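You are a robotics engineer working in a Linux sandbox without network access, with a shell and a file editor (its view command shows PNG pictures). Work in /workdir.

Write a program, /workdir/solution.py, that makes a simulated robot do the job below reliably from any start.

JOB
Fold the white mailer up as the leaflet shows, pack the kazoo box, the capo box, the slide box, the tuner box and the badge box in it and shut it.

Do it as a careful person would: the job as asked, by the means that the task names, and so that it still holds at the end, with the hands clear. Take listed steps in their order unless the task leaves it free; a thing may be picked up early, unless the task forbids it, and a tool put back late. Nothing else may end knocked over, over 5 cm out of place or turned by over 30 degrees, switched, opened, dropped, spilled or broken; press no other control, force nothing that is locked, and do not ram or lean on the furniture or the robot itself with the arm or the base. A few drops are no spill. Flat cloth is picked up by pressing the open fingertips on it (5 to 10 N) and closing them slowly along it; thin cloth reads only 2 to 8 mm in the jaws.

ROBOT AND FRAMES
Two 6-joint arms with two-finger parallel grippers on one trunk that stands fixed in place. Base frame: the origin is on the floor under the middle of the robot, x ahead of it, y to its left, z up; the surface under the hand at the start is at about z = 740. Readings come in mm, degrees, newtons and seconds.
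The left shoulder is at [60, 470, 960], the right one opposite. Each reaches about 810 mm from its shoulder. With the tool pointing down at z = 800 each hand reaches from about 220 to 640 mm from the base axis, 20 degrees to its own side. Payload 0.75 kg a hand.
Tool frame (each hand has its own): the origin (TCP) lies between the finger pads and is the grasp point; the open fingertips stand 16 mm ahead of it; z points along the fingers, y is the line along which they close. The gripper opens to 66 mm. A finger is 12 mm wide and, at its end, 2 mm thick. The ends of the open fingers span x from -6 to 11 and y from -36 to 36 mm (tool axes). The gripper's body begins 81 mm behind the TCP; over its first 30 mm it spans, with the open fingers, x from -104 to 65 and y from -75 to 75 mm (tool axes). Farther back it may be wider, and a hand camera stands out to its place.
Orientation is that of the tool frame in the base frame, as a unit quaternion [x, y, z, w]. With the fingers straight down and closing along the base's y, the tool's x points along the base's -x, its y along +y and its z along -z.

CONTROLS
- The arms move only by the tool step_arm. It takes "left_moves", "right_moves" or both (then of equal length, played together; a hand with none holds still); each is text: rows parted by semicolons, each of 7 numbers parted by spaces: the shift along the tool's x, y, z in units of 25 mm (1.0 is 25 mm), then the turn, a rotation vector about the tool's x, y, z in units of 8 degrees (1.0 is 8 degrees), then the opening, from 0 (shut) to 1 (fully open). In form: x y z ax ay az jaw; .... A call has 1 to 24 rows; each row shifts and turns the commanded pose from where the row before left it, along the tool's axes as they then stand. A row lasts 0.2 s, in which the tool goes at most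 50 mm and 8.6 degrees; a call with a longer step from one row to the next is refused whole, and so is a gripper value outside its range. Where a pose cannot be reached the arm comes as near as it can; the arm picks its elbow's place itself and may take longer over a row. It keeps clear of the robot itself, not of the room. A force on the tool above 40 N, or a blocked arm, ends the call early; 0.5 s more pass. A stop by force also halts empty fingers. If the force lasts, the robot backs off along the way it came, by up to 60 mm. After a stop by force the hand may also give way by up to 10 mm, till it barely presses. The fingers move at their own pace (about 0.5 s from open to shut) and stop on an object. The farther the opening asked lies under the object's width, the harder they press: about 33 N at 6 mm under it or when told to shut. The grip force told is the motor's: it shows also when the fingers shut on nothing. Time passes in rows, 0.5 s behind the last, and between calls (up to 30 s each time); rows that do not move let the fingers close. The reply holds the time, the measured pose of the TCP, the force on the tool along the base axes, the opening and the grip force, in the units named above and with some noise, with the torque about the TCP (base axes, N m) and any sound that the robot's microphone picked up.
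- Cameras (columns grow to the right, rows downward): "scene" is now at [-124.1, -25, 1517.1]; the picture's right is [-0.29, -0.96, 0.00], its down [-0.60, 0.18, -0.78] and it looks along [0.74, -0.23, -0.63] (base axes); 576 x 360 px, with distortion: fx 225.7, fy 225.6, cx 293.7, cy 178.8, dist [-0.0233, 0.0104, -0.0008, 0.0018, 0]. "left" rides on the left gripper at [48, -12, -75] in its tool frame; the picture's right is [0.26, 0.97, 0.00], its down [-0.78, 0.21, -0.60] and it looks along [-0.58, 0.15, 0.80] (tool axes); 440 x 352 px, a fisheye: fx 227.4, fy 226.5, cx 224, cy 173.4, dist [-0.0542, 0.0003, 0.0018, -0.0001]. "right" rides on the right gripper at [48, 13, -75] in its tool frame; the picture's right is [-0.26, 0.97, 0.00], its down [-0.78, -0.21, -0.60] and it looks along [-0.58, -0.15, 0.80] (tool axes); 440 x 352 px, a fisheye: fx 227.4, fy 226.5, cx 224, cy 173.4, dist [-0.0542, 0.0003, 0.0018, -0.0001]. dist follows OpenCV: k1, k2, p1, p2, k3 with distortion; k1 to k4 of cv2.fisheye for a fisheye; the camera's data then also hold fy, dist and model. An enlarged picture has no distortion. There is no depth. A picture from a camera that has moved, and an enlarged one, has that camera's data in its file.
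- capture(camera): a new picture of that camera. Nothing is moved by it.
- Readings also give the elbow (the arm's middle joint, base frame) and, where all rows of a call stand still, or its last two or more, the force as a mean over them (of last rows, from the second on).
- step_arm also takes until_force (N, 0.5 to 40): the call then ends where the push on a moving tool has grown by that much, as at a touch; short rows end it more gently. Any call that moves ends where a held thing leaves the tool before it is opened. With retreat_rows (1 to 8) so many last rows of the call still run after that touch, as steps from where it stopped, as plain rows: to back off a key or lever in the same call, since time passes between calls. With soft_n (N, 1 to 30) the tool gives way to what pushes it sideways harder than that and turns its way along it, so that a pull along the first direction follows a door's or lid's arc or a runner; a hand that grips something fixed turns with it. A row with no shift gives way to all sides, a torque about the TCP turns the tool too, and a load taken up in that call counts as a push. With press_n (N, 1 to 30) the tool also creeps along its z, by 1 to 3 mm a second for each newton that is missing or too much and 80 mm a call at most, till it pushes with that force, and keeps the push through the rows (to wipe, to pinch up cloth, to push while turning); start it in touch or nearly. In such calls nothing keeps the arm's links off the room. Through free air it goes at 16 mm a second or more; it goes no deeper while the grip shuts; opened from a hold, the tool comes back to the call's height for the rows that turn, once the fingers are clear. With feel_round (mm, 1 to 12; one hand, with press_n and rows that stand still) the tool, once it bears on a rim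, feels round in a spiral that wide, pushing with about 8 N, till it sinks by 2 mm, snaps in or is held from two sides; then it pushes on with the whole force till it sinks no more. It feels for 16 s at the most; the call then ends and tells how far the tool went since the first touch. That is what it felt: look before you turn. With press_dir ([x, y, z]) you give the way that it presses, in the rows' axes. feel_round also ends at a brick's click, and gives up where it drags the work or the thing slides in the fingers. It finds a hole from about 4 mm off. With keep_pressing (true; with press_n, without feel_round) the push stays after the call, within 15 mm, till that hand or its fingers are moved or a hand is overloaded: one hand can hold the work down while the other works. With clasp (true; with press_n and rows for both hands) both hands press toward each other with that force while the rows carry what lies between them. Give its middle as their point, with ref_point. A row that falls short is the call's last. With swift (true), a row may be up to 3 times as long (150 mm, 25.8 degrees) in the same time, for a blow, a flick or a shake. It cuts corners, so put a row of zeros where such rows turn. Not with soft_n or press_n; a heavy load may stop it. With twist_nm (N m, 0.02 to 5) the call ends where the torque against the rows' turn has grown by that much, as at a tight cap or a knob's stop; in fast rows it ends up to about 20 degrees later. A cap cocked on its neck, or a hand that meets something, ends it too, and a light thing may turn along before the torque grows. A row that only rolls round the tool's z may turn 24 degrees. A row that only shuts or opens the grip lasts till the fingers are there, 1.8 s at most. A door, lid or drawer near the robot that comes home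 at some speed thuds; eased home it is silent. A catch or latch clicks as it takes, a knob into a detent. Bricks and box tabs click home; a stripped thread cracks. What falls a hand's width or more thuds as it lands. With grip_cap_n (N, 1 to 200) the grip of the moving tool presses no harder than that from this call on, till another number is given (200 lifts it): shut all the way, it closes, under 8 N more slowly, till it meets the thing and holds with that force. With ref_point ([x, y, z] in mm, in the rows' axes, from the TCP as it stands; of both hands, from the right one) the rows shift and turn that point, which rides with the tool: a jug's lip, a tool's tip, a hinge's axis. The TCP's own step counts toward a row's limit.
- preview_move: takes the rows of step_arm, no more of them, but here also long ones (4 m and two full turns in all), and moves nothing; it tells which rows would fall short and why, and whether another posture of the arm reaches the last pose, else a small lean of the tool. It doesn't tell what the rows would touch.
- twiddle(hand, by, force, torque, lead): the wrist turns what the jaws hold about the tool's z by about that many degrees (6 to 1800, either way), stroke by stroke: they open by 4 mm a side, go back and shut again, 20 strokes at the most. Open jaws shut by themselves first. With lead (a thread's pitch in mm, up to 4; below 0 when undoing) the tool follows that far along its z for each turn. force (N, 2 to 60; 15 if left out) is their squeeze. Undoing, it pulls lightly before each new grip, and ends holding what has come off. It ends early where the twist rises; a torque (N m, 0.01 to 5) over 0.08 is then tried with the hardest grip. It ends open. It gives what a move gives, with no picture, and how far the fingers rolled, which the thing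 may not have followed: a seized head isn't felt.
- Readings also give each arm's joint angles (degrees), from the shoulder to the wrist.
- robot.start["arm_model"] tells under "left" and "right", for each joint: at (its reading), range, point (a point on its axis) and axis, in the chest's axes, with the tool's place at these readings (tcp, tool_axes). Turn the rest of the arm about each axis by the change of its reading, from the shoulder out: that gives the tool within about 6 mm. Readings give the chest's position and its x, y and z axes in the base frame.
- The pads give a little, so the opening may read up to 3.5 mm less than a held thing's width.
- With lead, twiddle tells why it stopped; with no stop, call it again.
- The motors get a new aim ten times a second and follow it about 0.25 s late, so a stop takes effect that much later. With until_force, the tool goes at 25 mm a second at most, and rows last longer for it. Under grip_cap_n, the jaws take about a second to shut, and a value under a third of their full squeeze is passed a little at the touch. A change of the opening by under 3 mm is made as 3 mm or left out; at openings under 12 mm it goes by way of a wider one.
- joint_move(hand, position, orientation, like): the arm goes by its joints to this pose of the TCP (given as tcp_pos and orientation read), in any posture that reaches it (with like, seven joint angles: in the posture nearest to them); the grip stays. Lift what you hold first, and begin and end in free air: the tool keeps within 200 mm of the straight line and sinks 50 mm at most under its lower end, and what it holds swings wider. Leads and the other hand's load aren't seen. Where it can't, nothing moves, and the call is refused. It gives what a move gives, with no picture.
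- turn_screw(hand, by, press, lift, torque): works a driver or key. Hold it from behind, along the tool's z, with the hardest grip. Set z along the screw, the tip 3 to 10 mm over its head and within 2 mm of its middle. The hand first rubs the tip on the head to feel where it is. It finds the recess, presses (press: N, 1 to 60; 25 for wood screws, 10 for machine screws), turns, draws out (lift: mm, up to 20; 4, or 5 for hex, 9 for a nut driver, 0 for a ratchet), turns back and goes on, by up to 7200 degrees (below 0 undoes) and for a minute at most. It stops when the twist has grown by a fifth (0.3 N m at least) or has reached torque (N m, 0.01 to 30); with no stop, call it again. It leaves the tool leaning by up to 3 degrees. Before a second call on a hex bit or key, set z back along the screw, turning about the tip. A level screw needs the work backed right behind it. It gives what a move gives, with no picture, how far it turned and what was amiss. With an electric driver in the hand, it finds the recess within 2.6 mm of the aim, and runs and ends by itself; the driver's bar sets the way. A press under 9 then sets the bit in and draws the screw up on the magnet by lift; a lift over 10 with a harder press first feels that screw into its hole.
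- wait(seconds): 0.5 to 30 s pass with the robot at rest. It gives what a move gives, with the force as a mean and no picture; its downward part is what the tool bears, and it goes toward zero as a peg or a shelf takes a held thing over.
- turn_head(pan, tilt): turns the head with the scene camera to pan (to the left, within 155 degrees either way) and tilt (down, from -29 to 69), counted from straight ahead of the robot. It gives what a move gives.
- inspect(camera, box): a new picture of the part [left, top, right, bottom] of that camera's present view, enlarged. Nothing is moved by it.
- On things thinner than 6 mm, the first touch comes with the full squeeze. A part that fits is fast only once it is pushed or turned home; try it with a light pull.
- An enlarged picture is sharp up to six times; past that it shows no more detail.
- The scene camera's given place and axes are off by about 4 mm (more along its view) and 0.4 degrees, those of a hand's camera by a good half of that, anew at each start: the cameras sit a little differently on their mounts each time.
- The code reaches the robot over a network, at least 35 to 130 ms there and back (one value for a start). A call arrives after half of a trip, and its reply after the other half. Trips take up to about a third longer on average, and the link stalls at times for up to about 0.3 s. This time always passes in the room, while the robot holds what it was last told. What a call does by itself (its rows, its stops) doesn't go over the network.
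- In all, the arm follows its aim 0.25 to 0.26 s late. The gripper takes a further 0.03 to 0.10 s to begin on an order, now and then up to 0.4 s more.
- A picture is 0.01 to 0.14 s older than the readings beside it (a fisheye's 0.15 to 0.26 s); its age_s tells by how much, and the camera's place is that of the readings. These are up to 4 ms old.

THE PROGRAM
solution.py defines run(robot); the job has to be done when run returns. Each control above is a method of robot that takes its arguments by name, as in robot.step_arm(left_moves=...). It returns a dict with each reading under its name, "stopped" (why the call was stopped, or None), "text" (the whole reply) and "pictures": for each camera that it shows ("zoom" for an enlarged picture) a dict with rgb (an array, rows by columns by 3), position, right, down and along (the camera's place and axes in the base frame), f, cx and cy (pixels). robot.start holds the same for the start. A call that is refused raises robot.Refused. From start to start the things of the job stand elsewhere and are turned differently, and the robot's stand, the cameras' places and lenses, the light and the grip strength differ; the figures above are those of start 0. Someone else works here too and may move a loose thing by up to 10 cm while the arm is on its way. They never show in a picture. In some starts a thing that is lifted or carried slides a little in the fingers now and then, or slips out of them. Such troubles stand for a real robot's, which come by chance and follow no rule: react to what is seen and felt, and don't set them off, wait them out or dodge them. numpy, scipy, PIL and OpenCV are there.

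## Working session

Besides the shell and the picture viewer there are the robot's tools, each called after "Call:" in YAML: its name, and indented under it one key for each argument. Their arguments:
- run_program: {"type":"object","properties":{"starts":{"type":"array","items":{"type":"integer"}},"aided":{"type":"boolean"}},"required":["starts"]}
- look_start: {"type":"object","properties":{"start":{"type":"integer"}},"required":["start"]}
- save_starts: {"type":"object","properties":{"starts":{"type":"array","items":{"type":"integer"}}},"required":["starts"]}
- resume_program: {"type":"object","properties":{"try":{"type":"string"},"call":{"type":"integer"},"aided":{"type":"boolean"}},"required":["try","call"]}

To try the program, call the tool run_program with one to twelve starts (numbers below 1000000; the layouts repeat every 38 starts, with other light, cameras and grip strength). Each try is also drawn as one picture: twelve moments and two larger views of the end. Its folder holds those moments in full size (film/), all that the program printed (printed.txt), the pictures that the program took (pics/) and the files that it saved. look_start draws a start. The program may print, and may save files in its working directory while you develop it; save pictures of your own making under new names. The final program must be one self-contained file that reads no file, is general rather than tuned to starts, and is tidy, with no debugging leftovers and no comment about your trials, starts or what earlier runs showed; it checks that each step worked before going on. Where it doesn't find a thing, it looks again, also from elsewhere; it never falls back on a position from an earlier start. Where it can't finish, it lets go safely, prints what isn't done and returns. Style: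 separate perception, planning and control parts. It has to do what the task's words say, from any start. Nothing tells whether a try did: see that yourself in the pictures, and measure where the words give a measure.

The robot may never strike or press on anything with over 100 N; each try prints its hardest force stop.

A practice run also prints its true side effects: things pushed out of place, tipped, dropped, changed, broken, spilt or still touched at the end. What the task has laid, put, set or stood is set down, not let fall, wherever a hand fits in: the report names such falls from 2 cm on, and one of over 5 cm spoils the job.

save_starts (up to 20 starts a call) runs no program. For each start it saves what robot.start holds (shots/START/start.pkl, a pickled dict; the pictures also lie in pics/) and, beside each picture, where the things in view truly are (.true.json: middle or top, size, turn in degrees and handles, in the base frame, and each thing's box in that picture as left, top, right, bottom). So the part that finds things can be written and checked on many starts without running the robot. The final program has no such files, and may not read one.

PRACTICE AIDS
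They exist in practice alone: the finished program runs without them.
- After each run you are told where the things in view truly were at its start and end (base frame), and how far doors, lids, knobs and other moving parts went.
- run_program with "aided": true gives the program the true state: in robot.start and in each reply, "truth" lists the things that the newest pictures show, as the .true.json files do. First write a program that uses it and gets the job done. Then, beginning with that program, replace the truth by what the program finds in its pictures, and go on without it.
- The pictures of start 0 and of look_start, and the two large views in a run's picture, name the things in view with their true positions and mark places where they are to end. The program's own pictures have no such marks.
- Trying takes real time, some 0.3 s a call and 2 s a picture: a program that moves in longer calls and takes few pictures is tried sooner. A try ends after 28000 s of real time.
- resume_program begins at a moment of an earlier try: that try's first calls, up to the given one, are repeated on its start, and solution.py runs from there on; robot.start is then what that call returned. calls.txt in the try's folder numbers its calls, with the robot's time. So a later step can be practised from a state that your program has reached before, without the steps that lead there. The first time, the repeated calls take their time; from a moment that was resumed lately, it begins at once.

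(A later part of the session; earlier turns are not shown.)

```bash
cd /workdir; cat src/f_control.py src/g1_job.py src/g4_run.py
```

```text
# ======================================================================================================
# Control: moving the soft arms
# ======================================================================================================

class Arm:
    """What an arm is meant to do, and the command that makes its soft joints do it."""

    def __init__(self, hand, reply):
        self.hand = hand
        self.kinematics = Kinematics(hand)
        self.opening = FULL_OPENING
        self.push, self.push_at = np.zeros(3), TIP
        self.rest_at(read_joints(reply, hand))
        self.sent = self.command(self.goal)

    def rest_at(self, q):
        self.goal, self.heading, self.trim = q, np.zeros(6), np.zeros(6)

    def command(self, q):
        """Leads the wanted posture by the joints' sag and dead band, and by the give that makes the push."""
        point = apply(tool_pose(self.hand, q), self.push_at)
        give = SAG * gravity_torques(self.hand, q) - joint_torques(self.hand, q, point, self.push) / STIFFNESS
        return q - give + self.heading * (DEAD_BAND + DEAD_BAND_PER_LOAD * np.abs(give)) + self.trim

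    def advance(self, q):
        self.heading = np.clip(self.heading + (q - self.goal) / 0.12, -1, 1)
        self.goal = q
        return self.command(q)

    def rows_needed(self, command):
        step = inverse(tool_pose(self.hand, self.sent)) @ tool_pose(self.hand, command)
        return int(max(norm(step[:3, 3]) / 46, norm(turn_vector(step)) / 8)) + 1

    def row(self, command, opening):
        step = inverse(tool_pose(self.hand, self.sent)) @ tool_pose(self.hand, command)
        self.sent, self.opening = command, float(np.clip(opening, 0, FULL_OPENING))
        return ' '.join(f'{v:.5f}' for v in (*step[:3, 3] / 25, *turn_vector(step) / 8, self.opening / FULL_OPENING))


class Rig:
    """The robot, moved in true poses."""
    ROWS_PER_CALL = 24

    def __init__(self, robot):
        self.robot, self.reply = robot, robot.start
        self.arms = {hand: Arm(hand, robot.start) for hand in SIDE}
        self.clicks = 0

    def call(self, name, **arguments):
        try:
            reply = getattr(self.robot, name)(**arguments)
        except self.robot.Refused as refusal:
            raise Setback(f'{name} was refused: {refusal}') from refusal
        if 'left_tcp_pos' in reply:
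            self.reply = reply
        self.clicks += str(reply.get('heard') or '').count('click')
        return reply

    def picture(self, camera, box=None):
        if box is None:
            return self.call('capture', camera=camera)['pictures'][camera]
        return self.call('inspect', camera=camera, box=[int(v) for v in box])['pictures']['zoom']

    def joints(self, hand):
        return read_joints(self.reply, hand)

    def pose(self, hand):
        return self.arms[hand].kinematics.pose(self.joints(hand))

    def goal(self, hand):
        return self.arms[hand].kinematics.pose(self.arms[hand].goal)

    def opening(self, hand):
        return self.reply[hand + '_opening']

    def anchor(self, hand):
        """Makes the robot's commanded pose known again, after a stop has changed it."""
        arm = self.arms[hand]
        arm.push = np.zeros(3)
        arm.rest_at(self.joints(hand))
        arm.sent = arm.command(arm.goal)
        pose = tool_pose(hand, arm.sent)
        try:
            self.call('joint_move', hand=hand, position=pose[:3, 3].tolist(), like=np.insert(arm.sent, 2, 0).tolist(),
                      orientation=Rotation.from_matrix(pose[:3, :3]).as_quat().tolist())
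        except Setback:
            arm.sent = arm.goal

    def play(self, paths, openings=None, **options):
        """Plays joint paths of one or both hands together; openings gives each hand's at every step."""
        count = max(len(path) for path in paths.values())
        paths = {hand: list(path) + [path[-1]] * (count - len(path)) for hand, path in paths.items()}
        openings = {hand: np.broadcast_to((openings or {}).get(hand, self.arms[hand].opening), count) for hand in paths}
        for hand, path in paths.items():
            if not (joint_leeway(np.array(path)) > -8).all() or np.abs(np.diff([self.arms[hand].goal, *path], axis=0)).max() > 90:
                raise Setback(f'the {hand} arm cannot follow the path')
        rows, steps = {hand: [] for hand in paths}, []
        for i in range(count):
            moves = {hand: (self.arms[hand].sent, self.arms[hand].advance(path[i])) for hand, path in paths.items()}
            parts = max(self.arms[hand].rows_needed(end) for hand, (_, end) in moves.items())
            for hand, (start, end) in moves.items():
                rows[hand] += [self.arms[hand].row(q, openings[hand][i]) for q in np.linspace(start, end, parts + 1)[1:]]
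            steps += [i] * parts
        for first in range(0, len(steps), self.ROWS_PER_CALL):
            moves = {hand + '_moves': ';'.join(rows[hand][first:first + self.ROWS_PER_CALL]) for hand in paths}
            reply = self.call('step_arm', **moves, **options)
            trouble = reply['stopped'] or ('out of reach' in reply['text'] and 'out of reach')
            if not trouble:
                continue
            pushes = {hand: self.arms[hand].push for hand in paths}
            for hand in paths:
                self.anchor(hand)
            if 'left the tool' not in trouble:
                raise Setback(trouble[:90])
            row = re.search(r'row (\d+)', trouble)
            done = min(steps[min(first + (int(row.group(1)) if row else 1), len(steps) - 1)], count - 1)
            for hand in paths:
                self.arms[hand].push = pushes[hand]
            return self.play({hand: path[done:] for hand, path in paths.items()},
                             {hand: values[done:] for hand, values in openings.items()}, **options)

    def follow(self, hand, poses, opening=None, **options):
        """One row for each pose."""
        self.play({hand: self.arms[hand].kinematics.joints(np.array(poses))},
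                  None if opening is None else {hand: opening}, **options)

    def follow_both(self, poses):
        self.play({hand: self.arms[hand].kinematics.joints(np.array(poses[hand])) for hand in poses})

    def line(self, hand, *goals, step=12, angle=6, opening=None):
        """Straight lines through the goals, at most step mm and angle degrees a row."""
        self.follow(hand, glide(self.goal(hand), goals, step, angle), opening)

    def lines(self, goals, step):
        """Both hands along straight lines, leaving and arriving together."""
        count = max(len(glide(self.goal(hand), [goal], step)) for hand, goal in goals.items())
        paths = {}
        for hand, goal in goals.items():
            arm = self.arms[hand]
            paths[hand] = np.linspace(arm.goal, arm.kinematics.joints(goal), count + 1)[1:]
        self.play(paths)

    def grip(self, hand, opening, force=None, rows=3):
        cap = {} if force is None else {'grip_cap_n': force}
        self.play({hand: [self.arms[hand].goal] * rows}, {hand: opening}, **cap)

    def bear(self, hand, force, at=TIP):
        """From the next move on, the hand presses down with this force."""
        self.arms[hand].push, self.arms[hand].push_at = -force * Z, at

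    def settle(self, hand, tries=2):
        """Corrects what the joints still lack of their goal."""
        arm = self.arms[hand]
        for _ in range(tries):
            miss = inverse(self.goal(hand)) @ self.pose(hand)
            if norm(apply(miss, TIP) - TIP) < 1.2 and norm(turn_vector(miss)) < 0.6:
                return
            lack = arm.goal - self.joints(hand)
            lack[np.abs(lack) < 0.06] = 0
            arm.trim = arm.trim + 0.7 * lack * (lack * arm.heading > 0.9 * np.abs(lack))
            arm.heading = np.where(lack != 0, np.sign(lack), arm.heading)
            self.play({hand: [arm.goal]})
# ======================================================================================================
# The job: getting to know the scene, and moving about in it
# ======================================================================================================

class Workshop:
    """The robot together with all that is known of the scene."""
    HEAD_POSES = ((-12, 50), (-30, 55), (8, 55))
    CALIBRATION_VIEWS = 14

    def __init__(self, robot):
        self.rig = Rig(robot)
        self.room, self.survey = Room(), None
        self.scene, self.correction = None, np.eye(4)
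        self.mailer, self.doubt = None, Doubt()

    def kinematics(self):
        return {hand: arm.kinematics for hand, arm in self.rig.arms.items()}

    def zoom(self, points, border=8):
        """An enlarged scene picture that holds all the points."""
        pixels = self.scene.project(np.array(points))
        low, high = pixels.min(0) - border, pixels.max(0) + border
        half = np.minimum(max(*((high - low) / self.scene.size), 1 / 6), 1) * (self.scene.size - 1) / 2
        middle = np.clip((low + high) / 2, half, self.scene.size - 1 - half)
        return Shot(self.rig.picture('scene', np.r_[middle - half, middle + half]), self.correction)

    def obstacles(self, hand):
        """Points on the mailer and on the other arm."""
        other = self.rig.arms[LEFT if hand == RIGHT else RIGHT]
        centres, radii = other.kinematics.spheres(other.goal, other.opening)
        skin = centres[:, None] + radii[:, None, None] * unit(grid(*[(-1, 0, 1)] * 3))
        card = [apply(self.mailer.pose, shell(self.mailer.angles))] if self.mailer else []
        return np.vstack([skin.reshape(-1, 3)] + card)

    def travel(self, hand, pose, opening=None):
        """Takes a hand through free air to a pose."""
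        arm = self.rig.arms[hand]
        goal = arm.kinematics.joints(pose)
        if joint_leeway(goal) < -5:
            raise Setback(f'the {hand} hand cannot reach its next pose')
        path = plan_travel(arm.kinematics, self.room, arm.goal, goal, max(arm.opening, opening or 0), self.obstacles(hand))
        arm.trim, arm.push = np.zeros(6), np.zeros(3)
        self.rig.play({hand: path}, None if opening is None else {hand: opening})

    def reach(self, hand, pose, opening):
        """Travels to a pose over the mailer, and after a long way makes sure that it still lies there."""
        distance, before = norm((self.rig.goal(hand) - pose)[:3, 3]), self.mailer.pose
        self.travel(hand, pose, opening)
        if distance > 80:
            self.look()
            if norm(apply(self.mailer.pose, BLANK_RIM) - apply(before, BLANK_RIM)).mean() > 4:
                raise Setback('the mailer has been moved')

    def let_go(self):
        """Opens the hands, draws them out of whatever they are in, and parks them."""
        rig = self.rig
        for hand, arm in rig.arms.items():
            pose = rig.goal(hand)
            if apply(pose, TIP)[2] < TABLE + 75:
                rig.bear(hand, 0)
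                with contextlib.suppress(Setback):
                    rig.grip(hand, min(arm.opening + 35, FULL_OPENING) if rig.reply[hand + '_finger_force'] > 3 else arm.opening)
                    rig.line(hand, shift(z=25) @ pose @ shift(z=-60), step=8)
        for hand in SIDE:
            with contextlib.suppress(Setback):
                self.park(hand)

    def park(self, *hands):
        for hand in hands:
            if norm((self.rig.goal(hand) - PARKED[hand])[:3, 3]) > 40:
                self.travel(hand, PARKED[hand])

    def look_around(self):
        """Finds the blank, the table and what stands on it."""
        for hand in SIDE:
            self.rig.anchor(hand)
            self.rig.line(hand, shift(290 - self.rig.goal(hand)[0, 3], -60 * SIDE[hand], 30) @ self.rig.goal(hand), step=30)
        self.park(RIGHT, LEFT)
        for pan, tilt in self.HEAD_POSES:
            self.rig.call('turn_head', pan=pan, tilt=tilt)
            self.rig.call('wait', seconds=1)
            self.correction = np.eye(4)
            self.scene = Shot(self.rig.picture('scene'))
            place, fit = find_blank(self.scene)
            if fit < 0.35:
                continue
            place, self.correction, share = level_scene_camera(self.zoom(apply(lying(place), BLANK_RIM)), place)
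            if share > 0.5:
                break
        else:
            raise GiveUp('the flat mailer was not found')
        self.scene = Shot(self.scene.picture, self.correction)
        self.mailer = Mailer(place)
        overview = self.zoom(grid((200, 900), (-950, 500), [TABLE]).tolist() + [[1000, -200, 1050]], 0)
        self.survey = survey_table(overview, self.mailer.pose)
        self.room = Room(self.survey)

    def calibrate(self, hand):
        """Learns where an arm's tool really is, from views of the flat blank."""
        rig, arm = self.rig, self.rig.arms[hand]
        mount = inverse(read_pose(rig.robot.start, hand)) @ stated_pose(rig.robot.start['pictures'][hand])
        calibration = ArmCalibration(hand, self.mailer.pose)
        for q in plan_calibration(arm.kinematics, self.room, self.mailer.pose, mount, self.CALIBRATION_VIEWS):
            self.travel(hand, arm.kinematics.pose(q), FULL_OPENING)
            rig.call('wait', seconds=0.5)
            shot = Shot(rig.picture(hand))
            q = rig.joints(hand)
            calibration.add(shot, q, inverse(read_pose(rig.reply, hand)) @ shot.pose)
        arm.kinematics = calibration.kinematics
        self.park(hand)
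        return calibration

    def prepare(self):
        self.look_around()
        for hand in (RIGHT, LEFT):
            self.calibrate(hand)
        self.look()

    def expect(self, angles=None, place=None, slack=12, vague=False):
        """Notes what an action should have done to the mailer, for the next look to check."""
        self.doubt.note(self.mailer, angles or {}, slack, vague)
        self.mailer = Mailer(self.mailer.place if place is None else place, {**self.mailer.angles, **(angles or {})})

    def mailer_shots(self):
        parts = ([name for name in PANELS if name not in (*LID_PARTS, 'lid', 'back wall')], [*LID_PARTS, 'lid', 'back wall'])
        return [self.zoom(np.vstack([apply(self.mailer.pose @ folded(name, self.mailer.angles), FACE_SAMPLES[name])
                                     for name in names]), 4) for names in parts]
# ======================================================================================================
# The job: what comes next, and what to do when it goes wrong
# ======================================================================================================

class Job(Folding):
    """Works through the agenda, always going by what the pictures show to be done."""
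    MOST_SETBACKS, MOST_ROUNDS = 6, 160

    def __init__(self, robot):
        super().__init__(robot)
        self.planner, self.finished = None, set()

    def is_done(self, step):
        bend, rolled = self.mailer.bend, self.mailer.bend('front wall') > 80
        if step in ('front wall', 'latch'):
            return self.rig.clicks >= TABS or step == 'front wall' and rolled
        if step == 'packing':
            return True
        if step == 'lid':
            return bend('lid') >= LID_SHUT
        if step == 'back wall':
            return bend(step) >= BACK_WALL_CREASED
        if step in LID_PARTS and bend('back wall') > 10 or step not in LID_PARTS and rolled:
            return True
        enough = CREASES[step].enough if step in CREASES else EAR_FOLDED
        return bend(step) >= enough - 9 * (step in self.finished)

    def open_steps(self):
        steps = [step for step in AGENDA if not self.is_done(step)]
        self.finished = set(AGENDA) - set(steps)
        return steps

    def take_step(self, steps):
        """Does the next step, or brings the mailer to a place where it can be done."""
        choices = [step for step in steps if STAGE.get(step, step) == STAGE.get(steps[0], steps[0])]
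        self.room = self.planner.room(steps[0])
        step, move = self.planner.choose(choices, self.mailer)
        if move:
            self.move_mailer(move)
        elif step in CREASES:
            self.fold(step)
        elif step.endswith('ear'):
            self.fold_ear(step)
        else:
            {'front wall': self.roll_front_wall, 'latch': self.latch, 'back wall': self.raise_back_wall,
             'lid': self.close_lid}[step]()

    def carry_out(self):
        self.prepare()
        self.planner = StationPlanner(self.kinematics(), self.survey)
        setbacks = dict.fromkeys(AGENDA, 0)
        for _ in range(self.MOST_ROUNDS):
            steps = self.open_steps()
            if not steps:
                return
            try:
                self.take_step(steps)
            except Setback as setback:
                print(f'{steps[0]}: {setback}')
                setbacks[steps[0]] += 1
                if setbacks[steps[0]] > self.MOST_SETBACKS:
                    raise GiveUp(f'{steps[0]} keeps failing') from setback
                self.let_go()
                self.expect(slack=15, vague=True)
                self.look()
        raise GiveUp('too many attempts')


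def run(robot):
    job = Job(robot)
    try:
        job.carry_out()
        print('The mailer is folded, packed and shut.')
    except (GiveUp, Setback) as reason:
        print(f'Stopping: {reason}. Not done: {", ".join(step for step in AGENDA if step not in job.finished)}.')
    job.let_go()
```

```bash
cd /workdir; cat src/g2_folding.py src/z_dev.py
```

```text
# ======================================================================================================
# The job: folding and closing the mailer
# ======================================================================================================

class Folding(Workshop):
    """The steps that work on the card. Each ends with a look, and raises Setback if it achieved nothing."""

    def bound(self, stroke):
        return stroke.bind(self.kinematics(), self.room, self.mailer.pose)

    def confirm(self, name, at_least):
        self.look()
        if self.mailer.bend(name) < at_least:
            raise Setback(f'the {name} stands at {self.mailer.bend(name):.0f} degrees only')

    # ---- moving the whole mailer

    def move_mailer(self, move):
        self.park(LEFT)
        (self.drag if isinstance(move.stroke, Drag) else self.carry)(move.stroke)
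        self.expect(place=move.place, slack=25)
        self.look()

    def drag(self, stroke):
        rig, first, last = self.rig, stroke.stations[0], stroke.stations[-1]
        self.reach(RIGHT, stroke.at(first, 80), 0)
        rig.line(RIGHT, stroke.at(first, 10))
        rig.settle(RIGHT)
        rig.line(RIGHT, stroke.at(first, 1), step=4)
        rig.bear(RIGHT, 9)
        rig.grip(RIGHT, 0, rows=2)
        rig.line(RIGHT, *[stroke.at(moved, 1) for moved in stroke.stations], step=6)
        rig.bear(RIGHT, 0)
        rig.line(RIGHT, stroke.at(last, 80))

    def take_wall(self, stroke, opening):
        self.reach(RIGHT, shift(z=65) @ stroke.at(), opening)
        self.rig.line(RIGHT, shift(z=30) @ stroke.at())
        self.rig.settle(RIGHT)
        self.rig.line(RIGHT, stroke.at(), step=8)
        self.rig.grip(RIGHT, 0, FULL_SQUEEZE, rows=6)

    def carry(self, stroke):
        rig = self.rig
        self.take_wall(stroke, 44)
        rig.line(RIGHT, *[stroke.at(moved=moved) for moved in stroke.stations], angle=3)
        rig.settle(RIGHT)
        rig.grip(RIGHT, 36)
        rig.line(RIGHT, shift(z=65) @ stroke.at(moved=stroke.stations[-1]))

    # ---- side walls, wings, tuck flap and the top of the front wall

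    def fold(self, name):
        """One stroke of the straddling fingers, which leaves the panel some degrees higher."""
        rig, crease, angle = self.rig, CREASES[name], self.mailer.bend(name)
        self.park(LEFT)
        stroke = self.bound(Straddle(crease, angle))
        self.land(stroke, crease)
        path = stroke.clear_path()
        rig.bear(RIGHT, crease.press, stroke.pad(FULL_OPENING))
        if not stroke.flat:
            rig.grip(RIGHT, FULL_OPENING, rows=2)
        if stroke.lifting:
            rig.grip(RIGHT, 45, crease.squeeze, rows=3 if crease.squeeze > 8 else 7)
        rig.follow(RIGHT, [stroke.at(*step) for step in path], path[:, 1] - (12 if stroke.lifting else 1),
                   grip_cap_n=crease.squeeze if stroke.lifting else 30)
        rig.bear(RIGHT, 0.7 * crease.press, stroke.pad(FULL_OPENING))
        path = stroke.way_back(path, rig.opening(RIGHT))
        rig.follow(RIGHT, [stroke.at(*step) for step in path], path[:, 1])
        rig.bear(RIGHT, 0)
        rig.line(RIGHT, stroke.at(5, z=6, back=2), stroke.at(5, z=100, back=4), opening=FULL_OPENING)
        self.expect({name: self.mailer.angles[name] + crease.gain(angle)})
        self.confirm(name, min(angle + 2, crease.enough))

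    def land(self, stroke, crease):
        """Sets the fingers down astride the panel."""
        rig = self.rig
        lean, back = stroke.LANDING_LEAN if stroke.flat else 0, 0 if stroke.lifting else 10
        self.reach(RIGHT, stroke.at(lean, z=95, back=back), FULL_OPENING)
        rig.line(RIGHT, stroke.at(lean, z=stroke.edge(stroke.angle)[1] + (18 if stroke.flat else 12), back=back))
        rig.settle(RIGHT)
        if stroke.flat:
            return stroke.start_at(self.level(stroke, crease))
        if not stroke.lifting:
            rig.line(RIGHT, stroke.at(z=9, back=back), stroke.at(z=9), step=5)
        rig.line(RIGHT, stroke.at(), step=4)

    def level(self, stroke, crease):
        """Rocks the hand on its outer finger till the torque tells that the inner one bears too."""
        rig, torques = self.rig, []
        axis = (stroke.base @ stroke.hinge)[:3, 1]
        leans = span(stroke.LANDING_LEAN, 1.5, 0.5)
        poses = [stroke.at(lean, z=-2 - FULL_OPENING * sind(lean)) for lean in leans]
        rig.line(RIGHT, poses[0], step=4)
        rig.bear(RIGHT, 0.8 * crease.press)
        rig.grip(RIGHT, FULL_OPENING, rows=2)
        for lean, pose in zip(leans, poses):
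            rig.follow(RIGHT, [pose])
            torques.append(axis @ rig.reply['right_ft_torque'])
            drop = max(torques) - torques[-1]
            if lean >= -4.5 and (drop > 0.7 or drop > 0.35 and torques[-2] - torques[-1] < 0.08):
                break
        return lean

    # ---- ears

    def fold_ear(self, name):
        rig = self.rig
        self.park(LEFT)
        stroke = self.bound(EarRoll(*name.split()[:2], self.mailer.angles))
        rest = rest_angle(stroke.OVERBEND)
        self.reach(RIGHT, stroke.at(stroke.angle, -55), 30)
        rig.line(RIGHT, stroke.at(stroke.angle, -14))
        rig.settle(RIGHT)
        rig.line(RIGHT, stroke.at(stroke.angle), step=8)
        rig.grip(RIGHT, 0, 15, rows=5)
        rig.follow(RIGHT, [stroke.at(a) for a in np.r_[span(stroke.angle, stroke.OVERBEND, 4), span(stroke.OVERBEND, rest, 6)]])
        rig.grip(RIGHT, 24)
        rig.line(RIGHT, stroke.at(rest, -55), step=10)
        self.expect({name: rest - 6})
        self.confirm(name, EAR_FOLDED)

    # ---- the double front wall

    def roll_front_wall(self):
        rig = self.rig
        task = task_for('front wall', self.mailer.angles)
        way = task.ways[task.way_merits(self.kinematics(), self.room, self.mailer.place[None]).argmax()]
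        grip, roll, tuck = (self.bound(stroke) for stroke in way)
        self.travel(LEFT, roll.at(*roll.approach[0]), 0)
        self.take_wall(grip, 53)
        rig.bear(RIGHT, 8)
        rig.grip(RIGHT, 0, rows=2)
        rig.line(LEFT, *[roll.at(*step) for step in roll.approach[1:]])
        rig.settle(LEFT)
        steps = roll.fine_steps(roll.approach[-1:] + roll.lift)
        rig.follow_both({LEFT: [roll.at(*step) for step in steps], RIGHT: [grip.at(moved=roll.moved(step[2])) for step in steps]})
        slid = roll.moved(1)
        self.expect({'front wall': 70}, place_of(grip.base @ slid), 10)
        self.confirm('front wall', 30)
        rig.follow(RIGHT, [grip.at(angle, moved=slid) for angle in np.linspace(grip.angle, 92, 8)])
        rig.line(LEFT, *[roll.at(*step) for step in roll.erect], step=5)
        rig.bear(LEFT, 5)
        rig.line(LEFT, *[roll.at(*step) for step in roll.turn_in], step=5)
        rig.bear(RIGHT, 0)
        rig.grip(RIGHT, 46)
        rig.line(RIGHT, grip.at(92, -70, slid))
        self.expect({**AGENDA['front wall'], 'wall top': 92, 'inner wall': 25}, slack=10)
        self.confirm('front wall', 75)
        tuck.rebase(self.mailer.pose)
        self.tuck_in(tuck, [roll.at(*step) for step in roll.leave])

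    def tuck_in(self, stroke, way_out=()):
        """Takes the inner wall over from the left hand, which then leaves, and draws it home."""
        rig = self.rig
        self.travel(RIGHT, stroke.at(*stroke.HOVER[0]), FULL_OPENING)
        rig.line(RIGHT, stroke.at(*stroke.HOVER[1]), step=10)
        rig.settle(RIGHT)
        rig.line(RIGHT, *[stroke.at(*step) for step in stroke.LAND], step=4)
        if way_out:
            rig.bear(LEFT, 0)
            rig.line(LEFT, *way_out, step=10)
        steps = np.vstack([np.linspace(a, b, 5)[1:] for a, b in zip(stroke.DRAW, stroke.DRAW[1:])])
        rig.follow(RIGHT, [stroke.at(*step) for step in steps], steps[:, 3], grip_cap_n=FULL_SQUEEZE)
        rig.grip(RIGHT, 0, rows=4)
        rig.line(RIGHT, stroke.astride(12, 12), opening=30)
        rig.grip(RIGHT, 30)
        rig.bear(RIGHT, 8)
        rig.line(RIGHT, stroke.astride(12, 2), step=2)
        rig.bear(RIGHT, 0)
        rig.line(RIGHT, stroke.astride(10, 6), step=2)
        rig.grip(RIGHT, 0, rows=6)
        rig.grip(RIGHT, 44)
        rig.line(RIGHT, stroke.astride(14, 100))
        self.park(LEFT)
        self.expect(AGENDA['front wall'], slack=10)
        self.confirm('front wall', 80)

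    def latch(self):
        rig = self.rig
        self.park(LEFT)
        stroke = self.bound(Latch())
        self.reach(RIGHT, stroke.at(100), 44)
        rig.line(RIGHT, stroke.at(65))
        rig.settle(RIGHT)
        rig.line(RIGHT, stroke.at(9), step=6)
        rig.grip(RIGHT, 0, FULL_SQUEEZE, rows=6)
        for lean in (5, 10, 15, 20):
            if rig.clicks < TABS:
                rig.line(RIGHT, stroke.at(9, lean), angle=2)
        rig.grip(RIGHT, 44)
        rig.line(RIGHT, stroke.at(12), stroke.at(100))
        self.expect(AGENDA['latch'], slack=8)
        self.look()
        if rig.clicks < TABS:
            raise Setback('the tabs of the front wall did not click')

    # ---- back wall and lid

    def raise_back_wall(self):
        """With the tray held down, sets the back ears square and creases the back wall against them."""
        rig = self.rig
        clamp = self.bound(Clamp())
        self.park(RIGHT)
        self.reach(LEFT, clamp.at(-70, 30), 34)
        rig.line(LEFT, clamp.at(-12, 10))
        rig.settle(LEFT)
        rig.line(LEFT, clamp.at(20), step=6)
        rig.grip(LEFT, 0, FULL_SQUEEZE, rows=5)
        rig.bear(LEFT, 12)
        rig.grip(LEFT, 0, rows=2)
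        self.expect(slack=5)
        self.look()
        for side in SIDES:
            if self.mailer.angles[f'{side} back ear'] < EAR_SQUARE:
                self.flatten_ear(side)
        self.lift_lid()
        rig.bear(LEFT, 0)
        rig.grip(LEFT, 22)
        rig.line(LEFT, clamp.at(-25, 35), clamp.at(-40, 120))
        self.park(LEFT, RIGHT)
        self.expect(slack=5)
        self.confirm('back wall', BACK_WALL_CREASED)

    def flatten_ear(self, side):
        rig = self.rig
        stroke = self.bound(EarFlatten(side, self.mailer.angles[f'{side} back ear']))
        self.travel(RIGHT, stroke.at(stroke.angle - 16, 70), 0)
        rig.line(RIGHT, stroke.at(stroke.angle - 16), step=10)
        rig.settle(RIGHT)
        rig.follow(RIGHT, [stroke.at(a) for a in np.r_[span(stroke.angle - 10, stroke.OVERBEND, 8), span(stroke.OVERBEND, 85, 12)]]
                   + [stroke.at(85, up) for up in (10, 25, 45, 70)])
        self.expect({stroke.name: 90})

    def lift_lid(self):
        rig = self.rig
        stroke = self.bound(LidLift(self.mailer.angles))
        self.travel(RIGHT, stroke.at(stroke.start, -55), 34)
        rig.line(RIGHT, stroke.at(stroke.start, -12), step=10)
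        rig.settle(RIGHT)
        rig.line(RIGHT, stroke.at(stroke.start), step=8)
        rig.grip(RIGHT, 0, 15, rows=5)
        for first, last in ((stroke.start, 45), (45, 80), (80, stroke.TOP)):
            rig.follow(RIGHT, [stroke.at(angle) for angle in span(first, last, 2.5)])
            rig.settle(RIGHT, 1)
        rig.follow(RIGHT, [stroke.at(angle) for angle in span(stroke.TOP, stroke.RELEASE, 3)])
        rig.grip(RIGHT, 27)
        rig.line(RIGHT, stroke.at(stroke.RELEASE, -50), step=10)
        self.expect({'back wall': 30, 'lid': 0, 'flap': stroke.flap - 4})

    def close_lid(self):
        rig = self.rig
        push, tuck = self.bound(LidPush()), self.bound(FlapTuck())
        wall, lid = self.mailer.angles['back wall'], self.mailer.angles['lid']
        self.travel(LEFT, tuck.stop(-150, 110), 0)
        self.reach(RIGHT, push.approach(wall, lid)[0], 0)
        rig.line(LEFT, tuck.stop(-108, 30), step=10)
        rig.settle(LEFT)
        rig.line(LEFT, tuck.stop(-95, 30), step=4)
        rig.line(RIGHT, *push.approach(wall, lid)[1:])
        rig.settle(RIGHT)
        for part in push.sweep_from(wall + lid):
            rig.line(RIGHT, *[push.at(*step) for step in part], step=8, angle=4)
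            rig.settle(RIGHT, 1)
        self.expect({'back wall': 89, 'lid': 65}, slack=6)
        self.confirm('lid', 45)
        self.tuck_flap(push, tuck)

    def tuck_flap(self, push, tuck):
        rig = self.rig
        rig.line(LEFT, tuck.stop(-150, 50), tuck.at(65, 220, 30), step=10)
        rig.settle(LEFT)
        for distance, below in ((178, 30), (163, 29)):
            rig.line(LEFT, tuck.at(65, distance, below), step=4)
            rig.settle(LEFT, 1)
        for lid, distance, below in ((75, 165, 24), (81, 169, 17)):
            rig.lines({RIGHT: push.at(91, lid, 100, 10), LEFT: tuck.at(lid, distance, below)}, 2.5)
        rig.line(LEFT, tuck.stop(-140, 100), step=10)
        rig.line(RIGHT, push.at(91, 90, 100, 5), push.at(91, 90, 100, 5, -8), push.at(91, 90, 100, 5, 10), step=3)
        rig.line(RIGHT, push.at(91, 90, 100, 5, 80))
        self.park(LEFT, RIGHT)
        self.expect(AGENDA['lid'], slack=6)
        self.confirm('lid', LID_SHUT)
import pickle, os, time, copy, traceback
np.set_printoptions(suppress=True, linewidth=200, precision=1)
DEV = {'n': 0, 'truth': {}, 'when': {}, 'log': [], 'offset': None, 'verbose': 1, 'use_truth': True, 'stop': None}
_call = Rig.call
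def _counted(self, name, **k):
    DEV['n'] += 1
    r = _call(self, name, **k)
    for p in (r.get('pictures') or {}).values(): p['call'] = DEV['n']
    for t in r.get('truth') or []:
        DEV['truth'][t['name']] = t; DEV['when'][t['name']] = DEV['n']
    if r.get('stopped') and 'left the tool' not in r['stopped'] or 'out of reach' in r.get('text', ''):
        say('STOP call', DEV['n'], (r.get('stopped') or [l for l in r['text'].split('\n') if 'out of reach' in l][0])[:110])
    if r.get('heard'): note('heard', DEV['n'], r['heard'])
    return r
Rig.call = _counted
def note(*a):
    with open('notes.txt', 'a') as f: print(*a, file=f)
def say(*a):
    print(*a); note(*a)

def picklable():
    import sys, types
    m = types.ModuleType('<run_path>'); m.__dict__.update(globals()); sys.modules['<run_path>'] = m

def truth_name(n):
    n = n.replace('near', 'right').replace('far', 'left')
    return 'white mailer ' + {'right wall': 'right side', 'left wall': 'left side', 'flap': 'lid flap'}.get(n, n.replace('wing', 'lid wing'))
HINGES = [n for n in PANELS if n != 'base']
CEN = {n: np.r_[(np.min(PANELS[n].outline, 0) + np.max(PANELS[n].outline, 0)) / 2, 1.5] for n in HINGES}
def true_mailer(w, since):
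    T = DEV['truth']; fresh = lambda n: DEV['when'].get(n, -1) > since
    for n in HINGES:
        if not fresh(truth_name(n)) and (n in w.doubt.former or truth_name(n) not in T):
            w.zoom([apply(w.mailer.pose @ folded(n, w.mailer.angles), CEN[n])], 0)
    A = {n: T.get(truth_name(n), {}).get('now', 0.) for n in HINGES}; m = T['white mailer']; place = np.array([*m['centre'][:2], m['yaw'] % 360])
    ns = [n for n in HINGES if fresh(truth_name(n)) and n not in ('inner wall',)]
    if len(ns) > 2 and not m['tilt']:
        P = np.array([apply(folded(n, A), CEN[n])[:2] for n in ns] + [[0, 0]]); Q = np.array([T[truth_name(n)]['centre'][:2] for n in ns] + [place[:2]])
        p, q = P - P.mean(0), Q - Q.mean(0); y = atand((p[:, 0] * q[:, 1] - p[:, 1] * q[:, 0]).sum(), (p * q).sum())
        place[2] += np.clip(wrap(y - place[2]), -.5, .5)
    return Mailer(place, A), m['tilt'], [n for n in HINGES if not fresh(truth_name(n))]
SHORT = {n: ''.join(k[0] for k in n.split()) + ('g' if 'wing' in n else '') for n in HINGES}; SHORT['front wall'] = 'FW'; SHORT['flap'] = 'fl'
def brief(m, old=None):
    return '(%.0f,%.0f,%.1f) ' % tuple(m.place) + ' '.join('%s=%.0f' % (SHORT[n], a) for n, a in m.angles.items() if abs(a - (old.angles[n] if old else 0)) > 1.5)
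_look = getattr(Workshop, 'look', None); _shots = Workshop.mailer_shots
def _logged_shots(w, *a, **k):
    s = _shots(w, *a, **k); DEV['shots'] = s; return s
Workshop.mailer_shots = _logged_shots
def dev_look(w):
    since = DEV['n']; e = dict(expected=copy.deepcopy(w.mailer), doubt=copy.deepcopy(w.doubt), corr=w.correction, arms={h: (a.kinematics, w.rig.joints(h), w.rig.opening(h)) for h, a in w.rig.arms.items()})
    doubt = w.doubt
    if _look and not DEV['use_truth'] == 'only': _look(w); e['seen'] = copy.deepcopy(w.mailer)
    else: w.mailer_shots()
    e['calls'] = [s.picture['call'] for s in DEV['shots']]; old = DEV.get('last'); msg = ''
    if DEV['truth']:
        w.doubt = doubt; m, tilt, stale = true_mailer(w, since); w.doubt = Doubt()
        if DEV['offset'] is None: DEV['offset'] = lying(DEV['first']) @ inverse(lying(m.place)) if norm((DEV['first'] - m.place)[:2]) < 15 else np.eye(4)
        m.place = place_of(DEV['offset'] @ m.pose); e.update(truth=m, tilt=tilt, stale=stale, items={i.name: DEV['truth'].get(i.name) for i in ITEMS})
        if 'seen' in e:
            d = {SHORT[n]: round(w.mailer.angles[n] - m.angles[n]) for n in HINGES if abs(w.mailer.angles[n] - m.angles[n]) > 4 and n not in stale}
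            msg = 'ERR %s %s' % (w.mailer.place - m.place, d)
        if DEV['use_truth']: w.mailer = copy.deepcopy(m)
        msg += ' tilt %d' % tilt if tilt else ''
    note('  look', e['calls'][0], brief(e.get('truth', w.mailer), old), msg); DEV['last'] = copy.deepcopy(e.get('truth', w.mailer))
    with open('looks.pkl', 'ab') as f: pickle.dump(e, f)
Workshop.look = dev_look
_around = Workshop.look_around
def dev_around(w):
    _around(w); DEV['first'] = w.mailer.place.copy()
Workshop.look_around = dev_around

def logged(cls, name):
    f = getattr(cls, name)
    def g(w, *a, **k):
        n = DEV['n']; r = f(w, *a, **k); return r
    def h(w, *a, **k):
        note(name, *[x for x in a if isinstance(x, str)], *[x.place for x in a if isinstance(x, Move)], '@%d' % DEV['n'], 't=%.0f' % w.rig.reply['t']); return f(w, *a, **k)
    setattr(cls, name, h)
for _n in ('move_mailer', 'fold', 'fold_ear', 'roll_front_wall', 'tuck_in', 'latch', 'raise_back_wall', 'lift_lid', 'close_lid', 'tuck_flap', 'let_go'): logged(Job, _n)
_level = Folding.level
def dev_level(w, *a):
    r = _level(w, *a); note('  level', r); return r
Folding.level = dev_level
_cal = Workshop.calibrate
def dev_cal(w, h):
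    c = _cal(w, h); note('calibrated', h, w.rig.arms[h].kinematics.offsets, '@%d' % DEV['n']); return c
Workshop.calibrate = dev_cal

_take = Job.take_step
def dev_take(w, steps):
    state = {k: v for k, v in w.__dict__.items() if k not in ('rig', 'room', 'planner', 'survey', 'scene')}
    if not os.path.exists('fixed.pkl'): pickle.dump((w.survey, w.scene), open('fixed.pkl', 'wb'))
    with open('ck.pkl', 'ab') as f: pickle.dump((DEV['n'], state, w.rig.arms, w.rig.clicks, {k: DEV.get(k) for k in ('truth', 'when', 'offset', 'first')}), f)
    if DEV['stop'] and steps[0] == DEV['stop']: raise GiveUp('dev stop')
    try: _take(w, steps)
    except Setback as e: note('SETBACK', e); raise
Job.take_step = dev_take
def unpickle_all(path):
    out = []
    with open(path, 'rb') as f:
        while f.peek(1): out.append(pickle.load(f))
    return out
def resumed(folder, call):
    def prepare(w):
        n, state, arms, clicks, dev = [c for c in unpickle_all(f'/workdir/runs/{folder}/ck.pkl') if c[0] == call][-1]
        w.__dict__.update(state); w.rig.arms = arms; w.rig.clicks = clicks; DEV.update(dev); DEV['n'] = n
        w.survey, w.scene = pickle.load(open(f'/workdir/runs/{folder}/fixed.pkl', 'rb'))
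    Job.prepare = prepare
_run = run
def run(robot):
    picklable(); t = time.process_time()
    try: _run(robot)
    except Exception: say(traceback.format_exc()[-900:])
    note('end', DEV['n'], 'cpu %.0f' % (time.process_time() - t))
```

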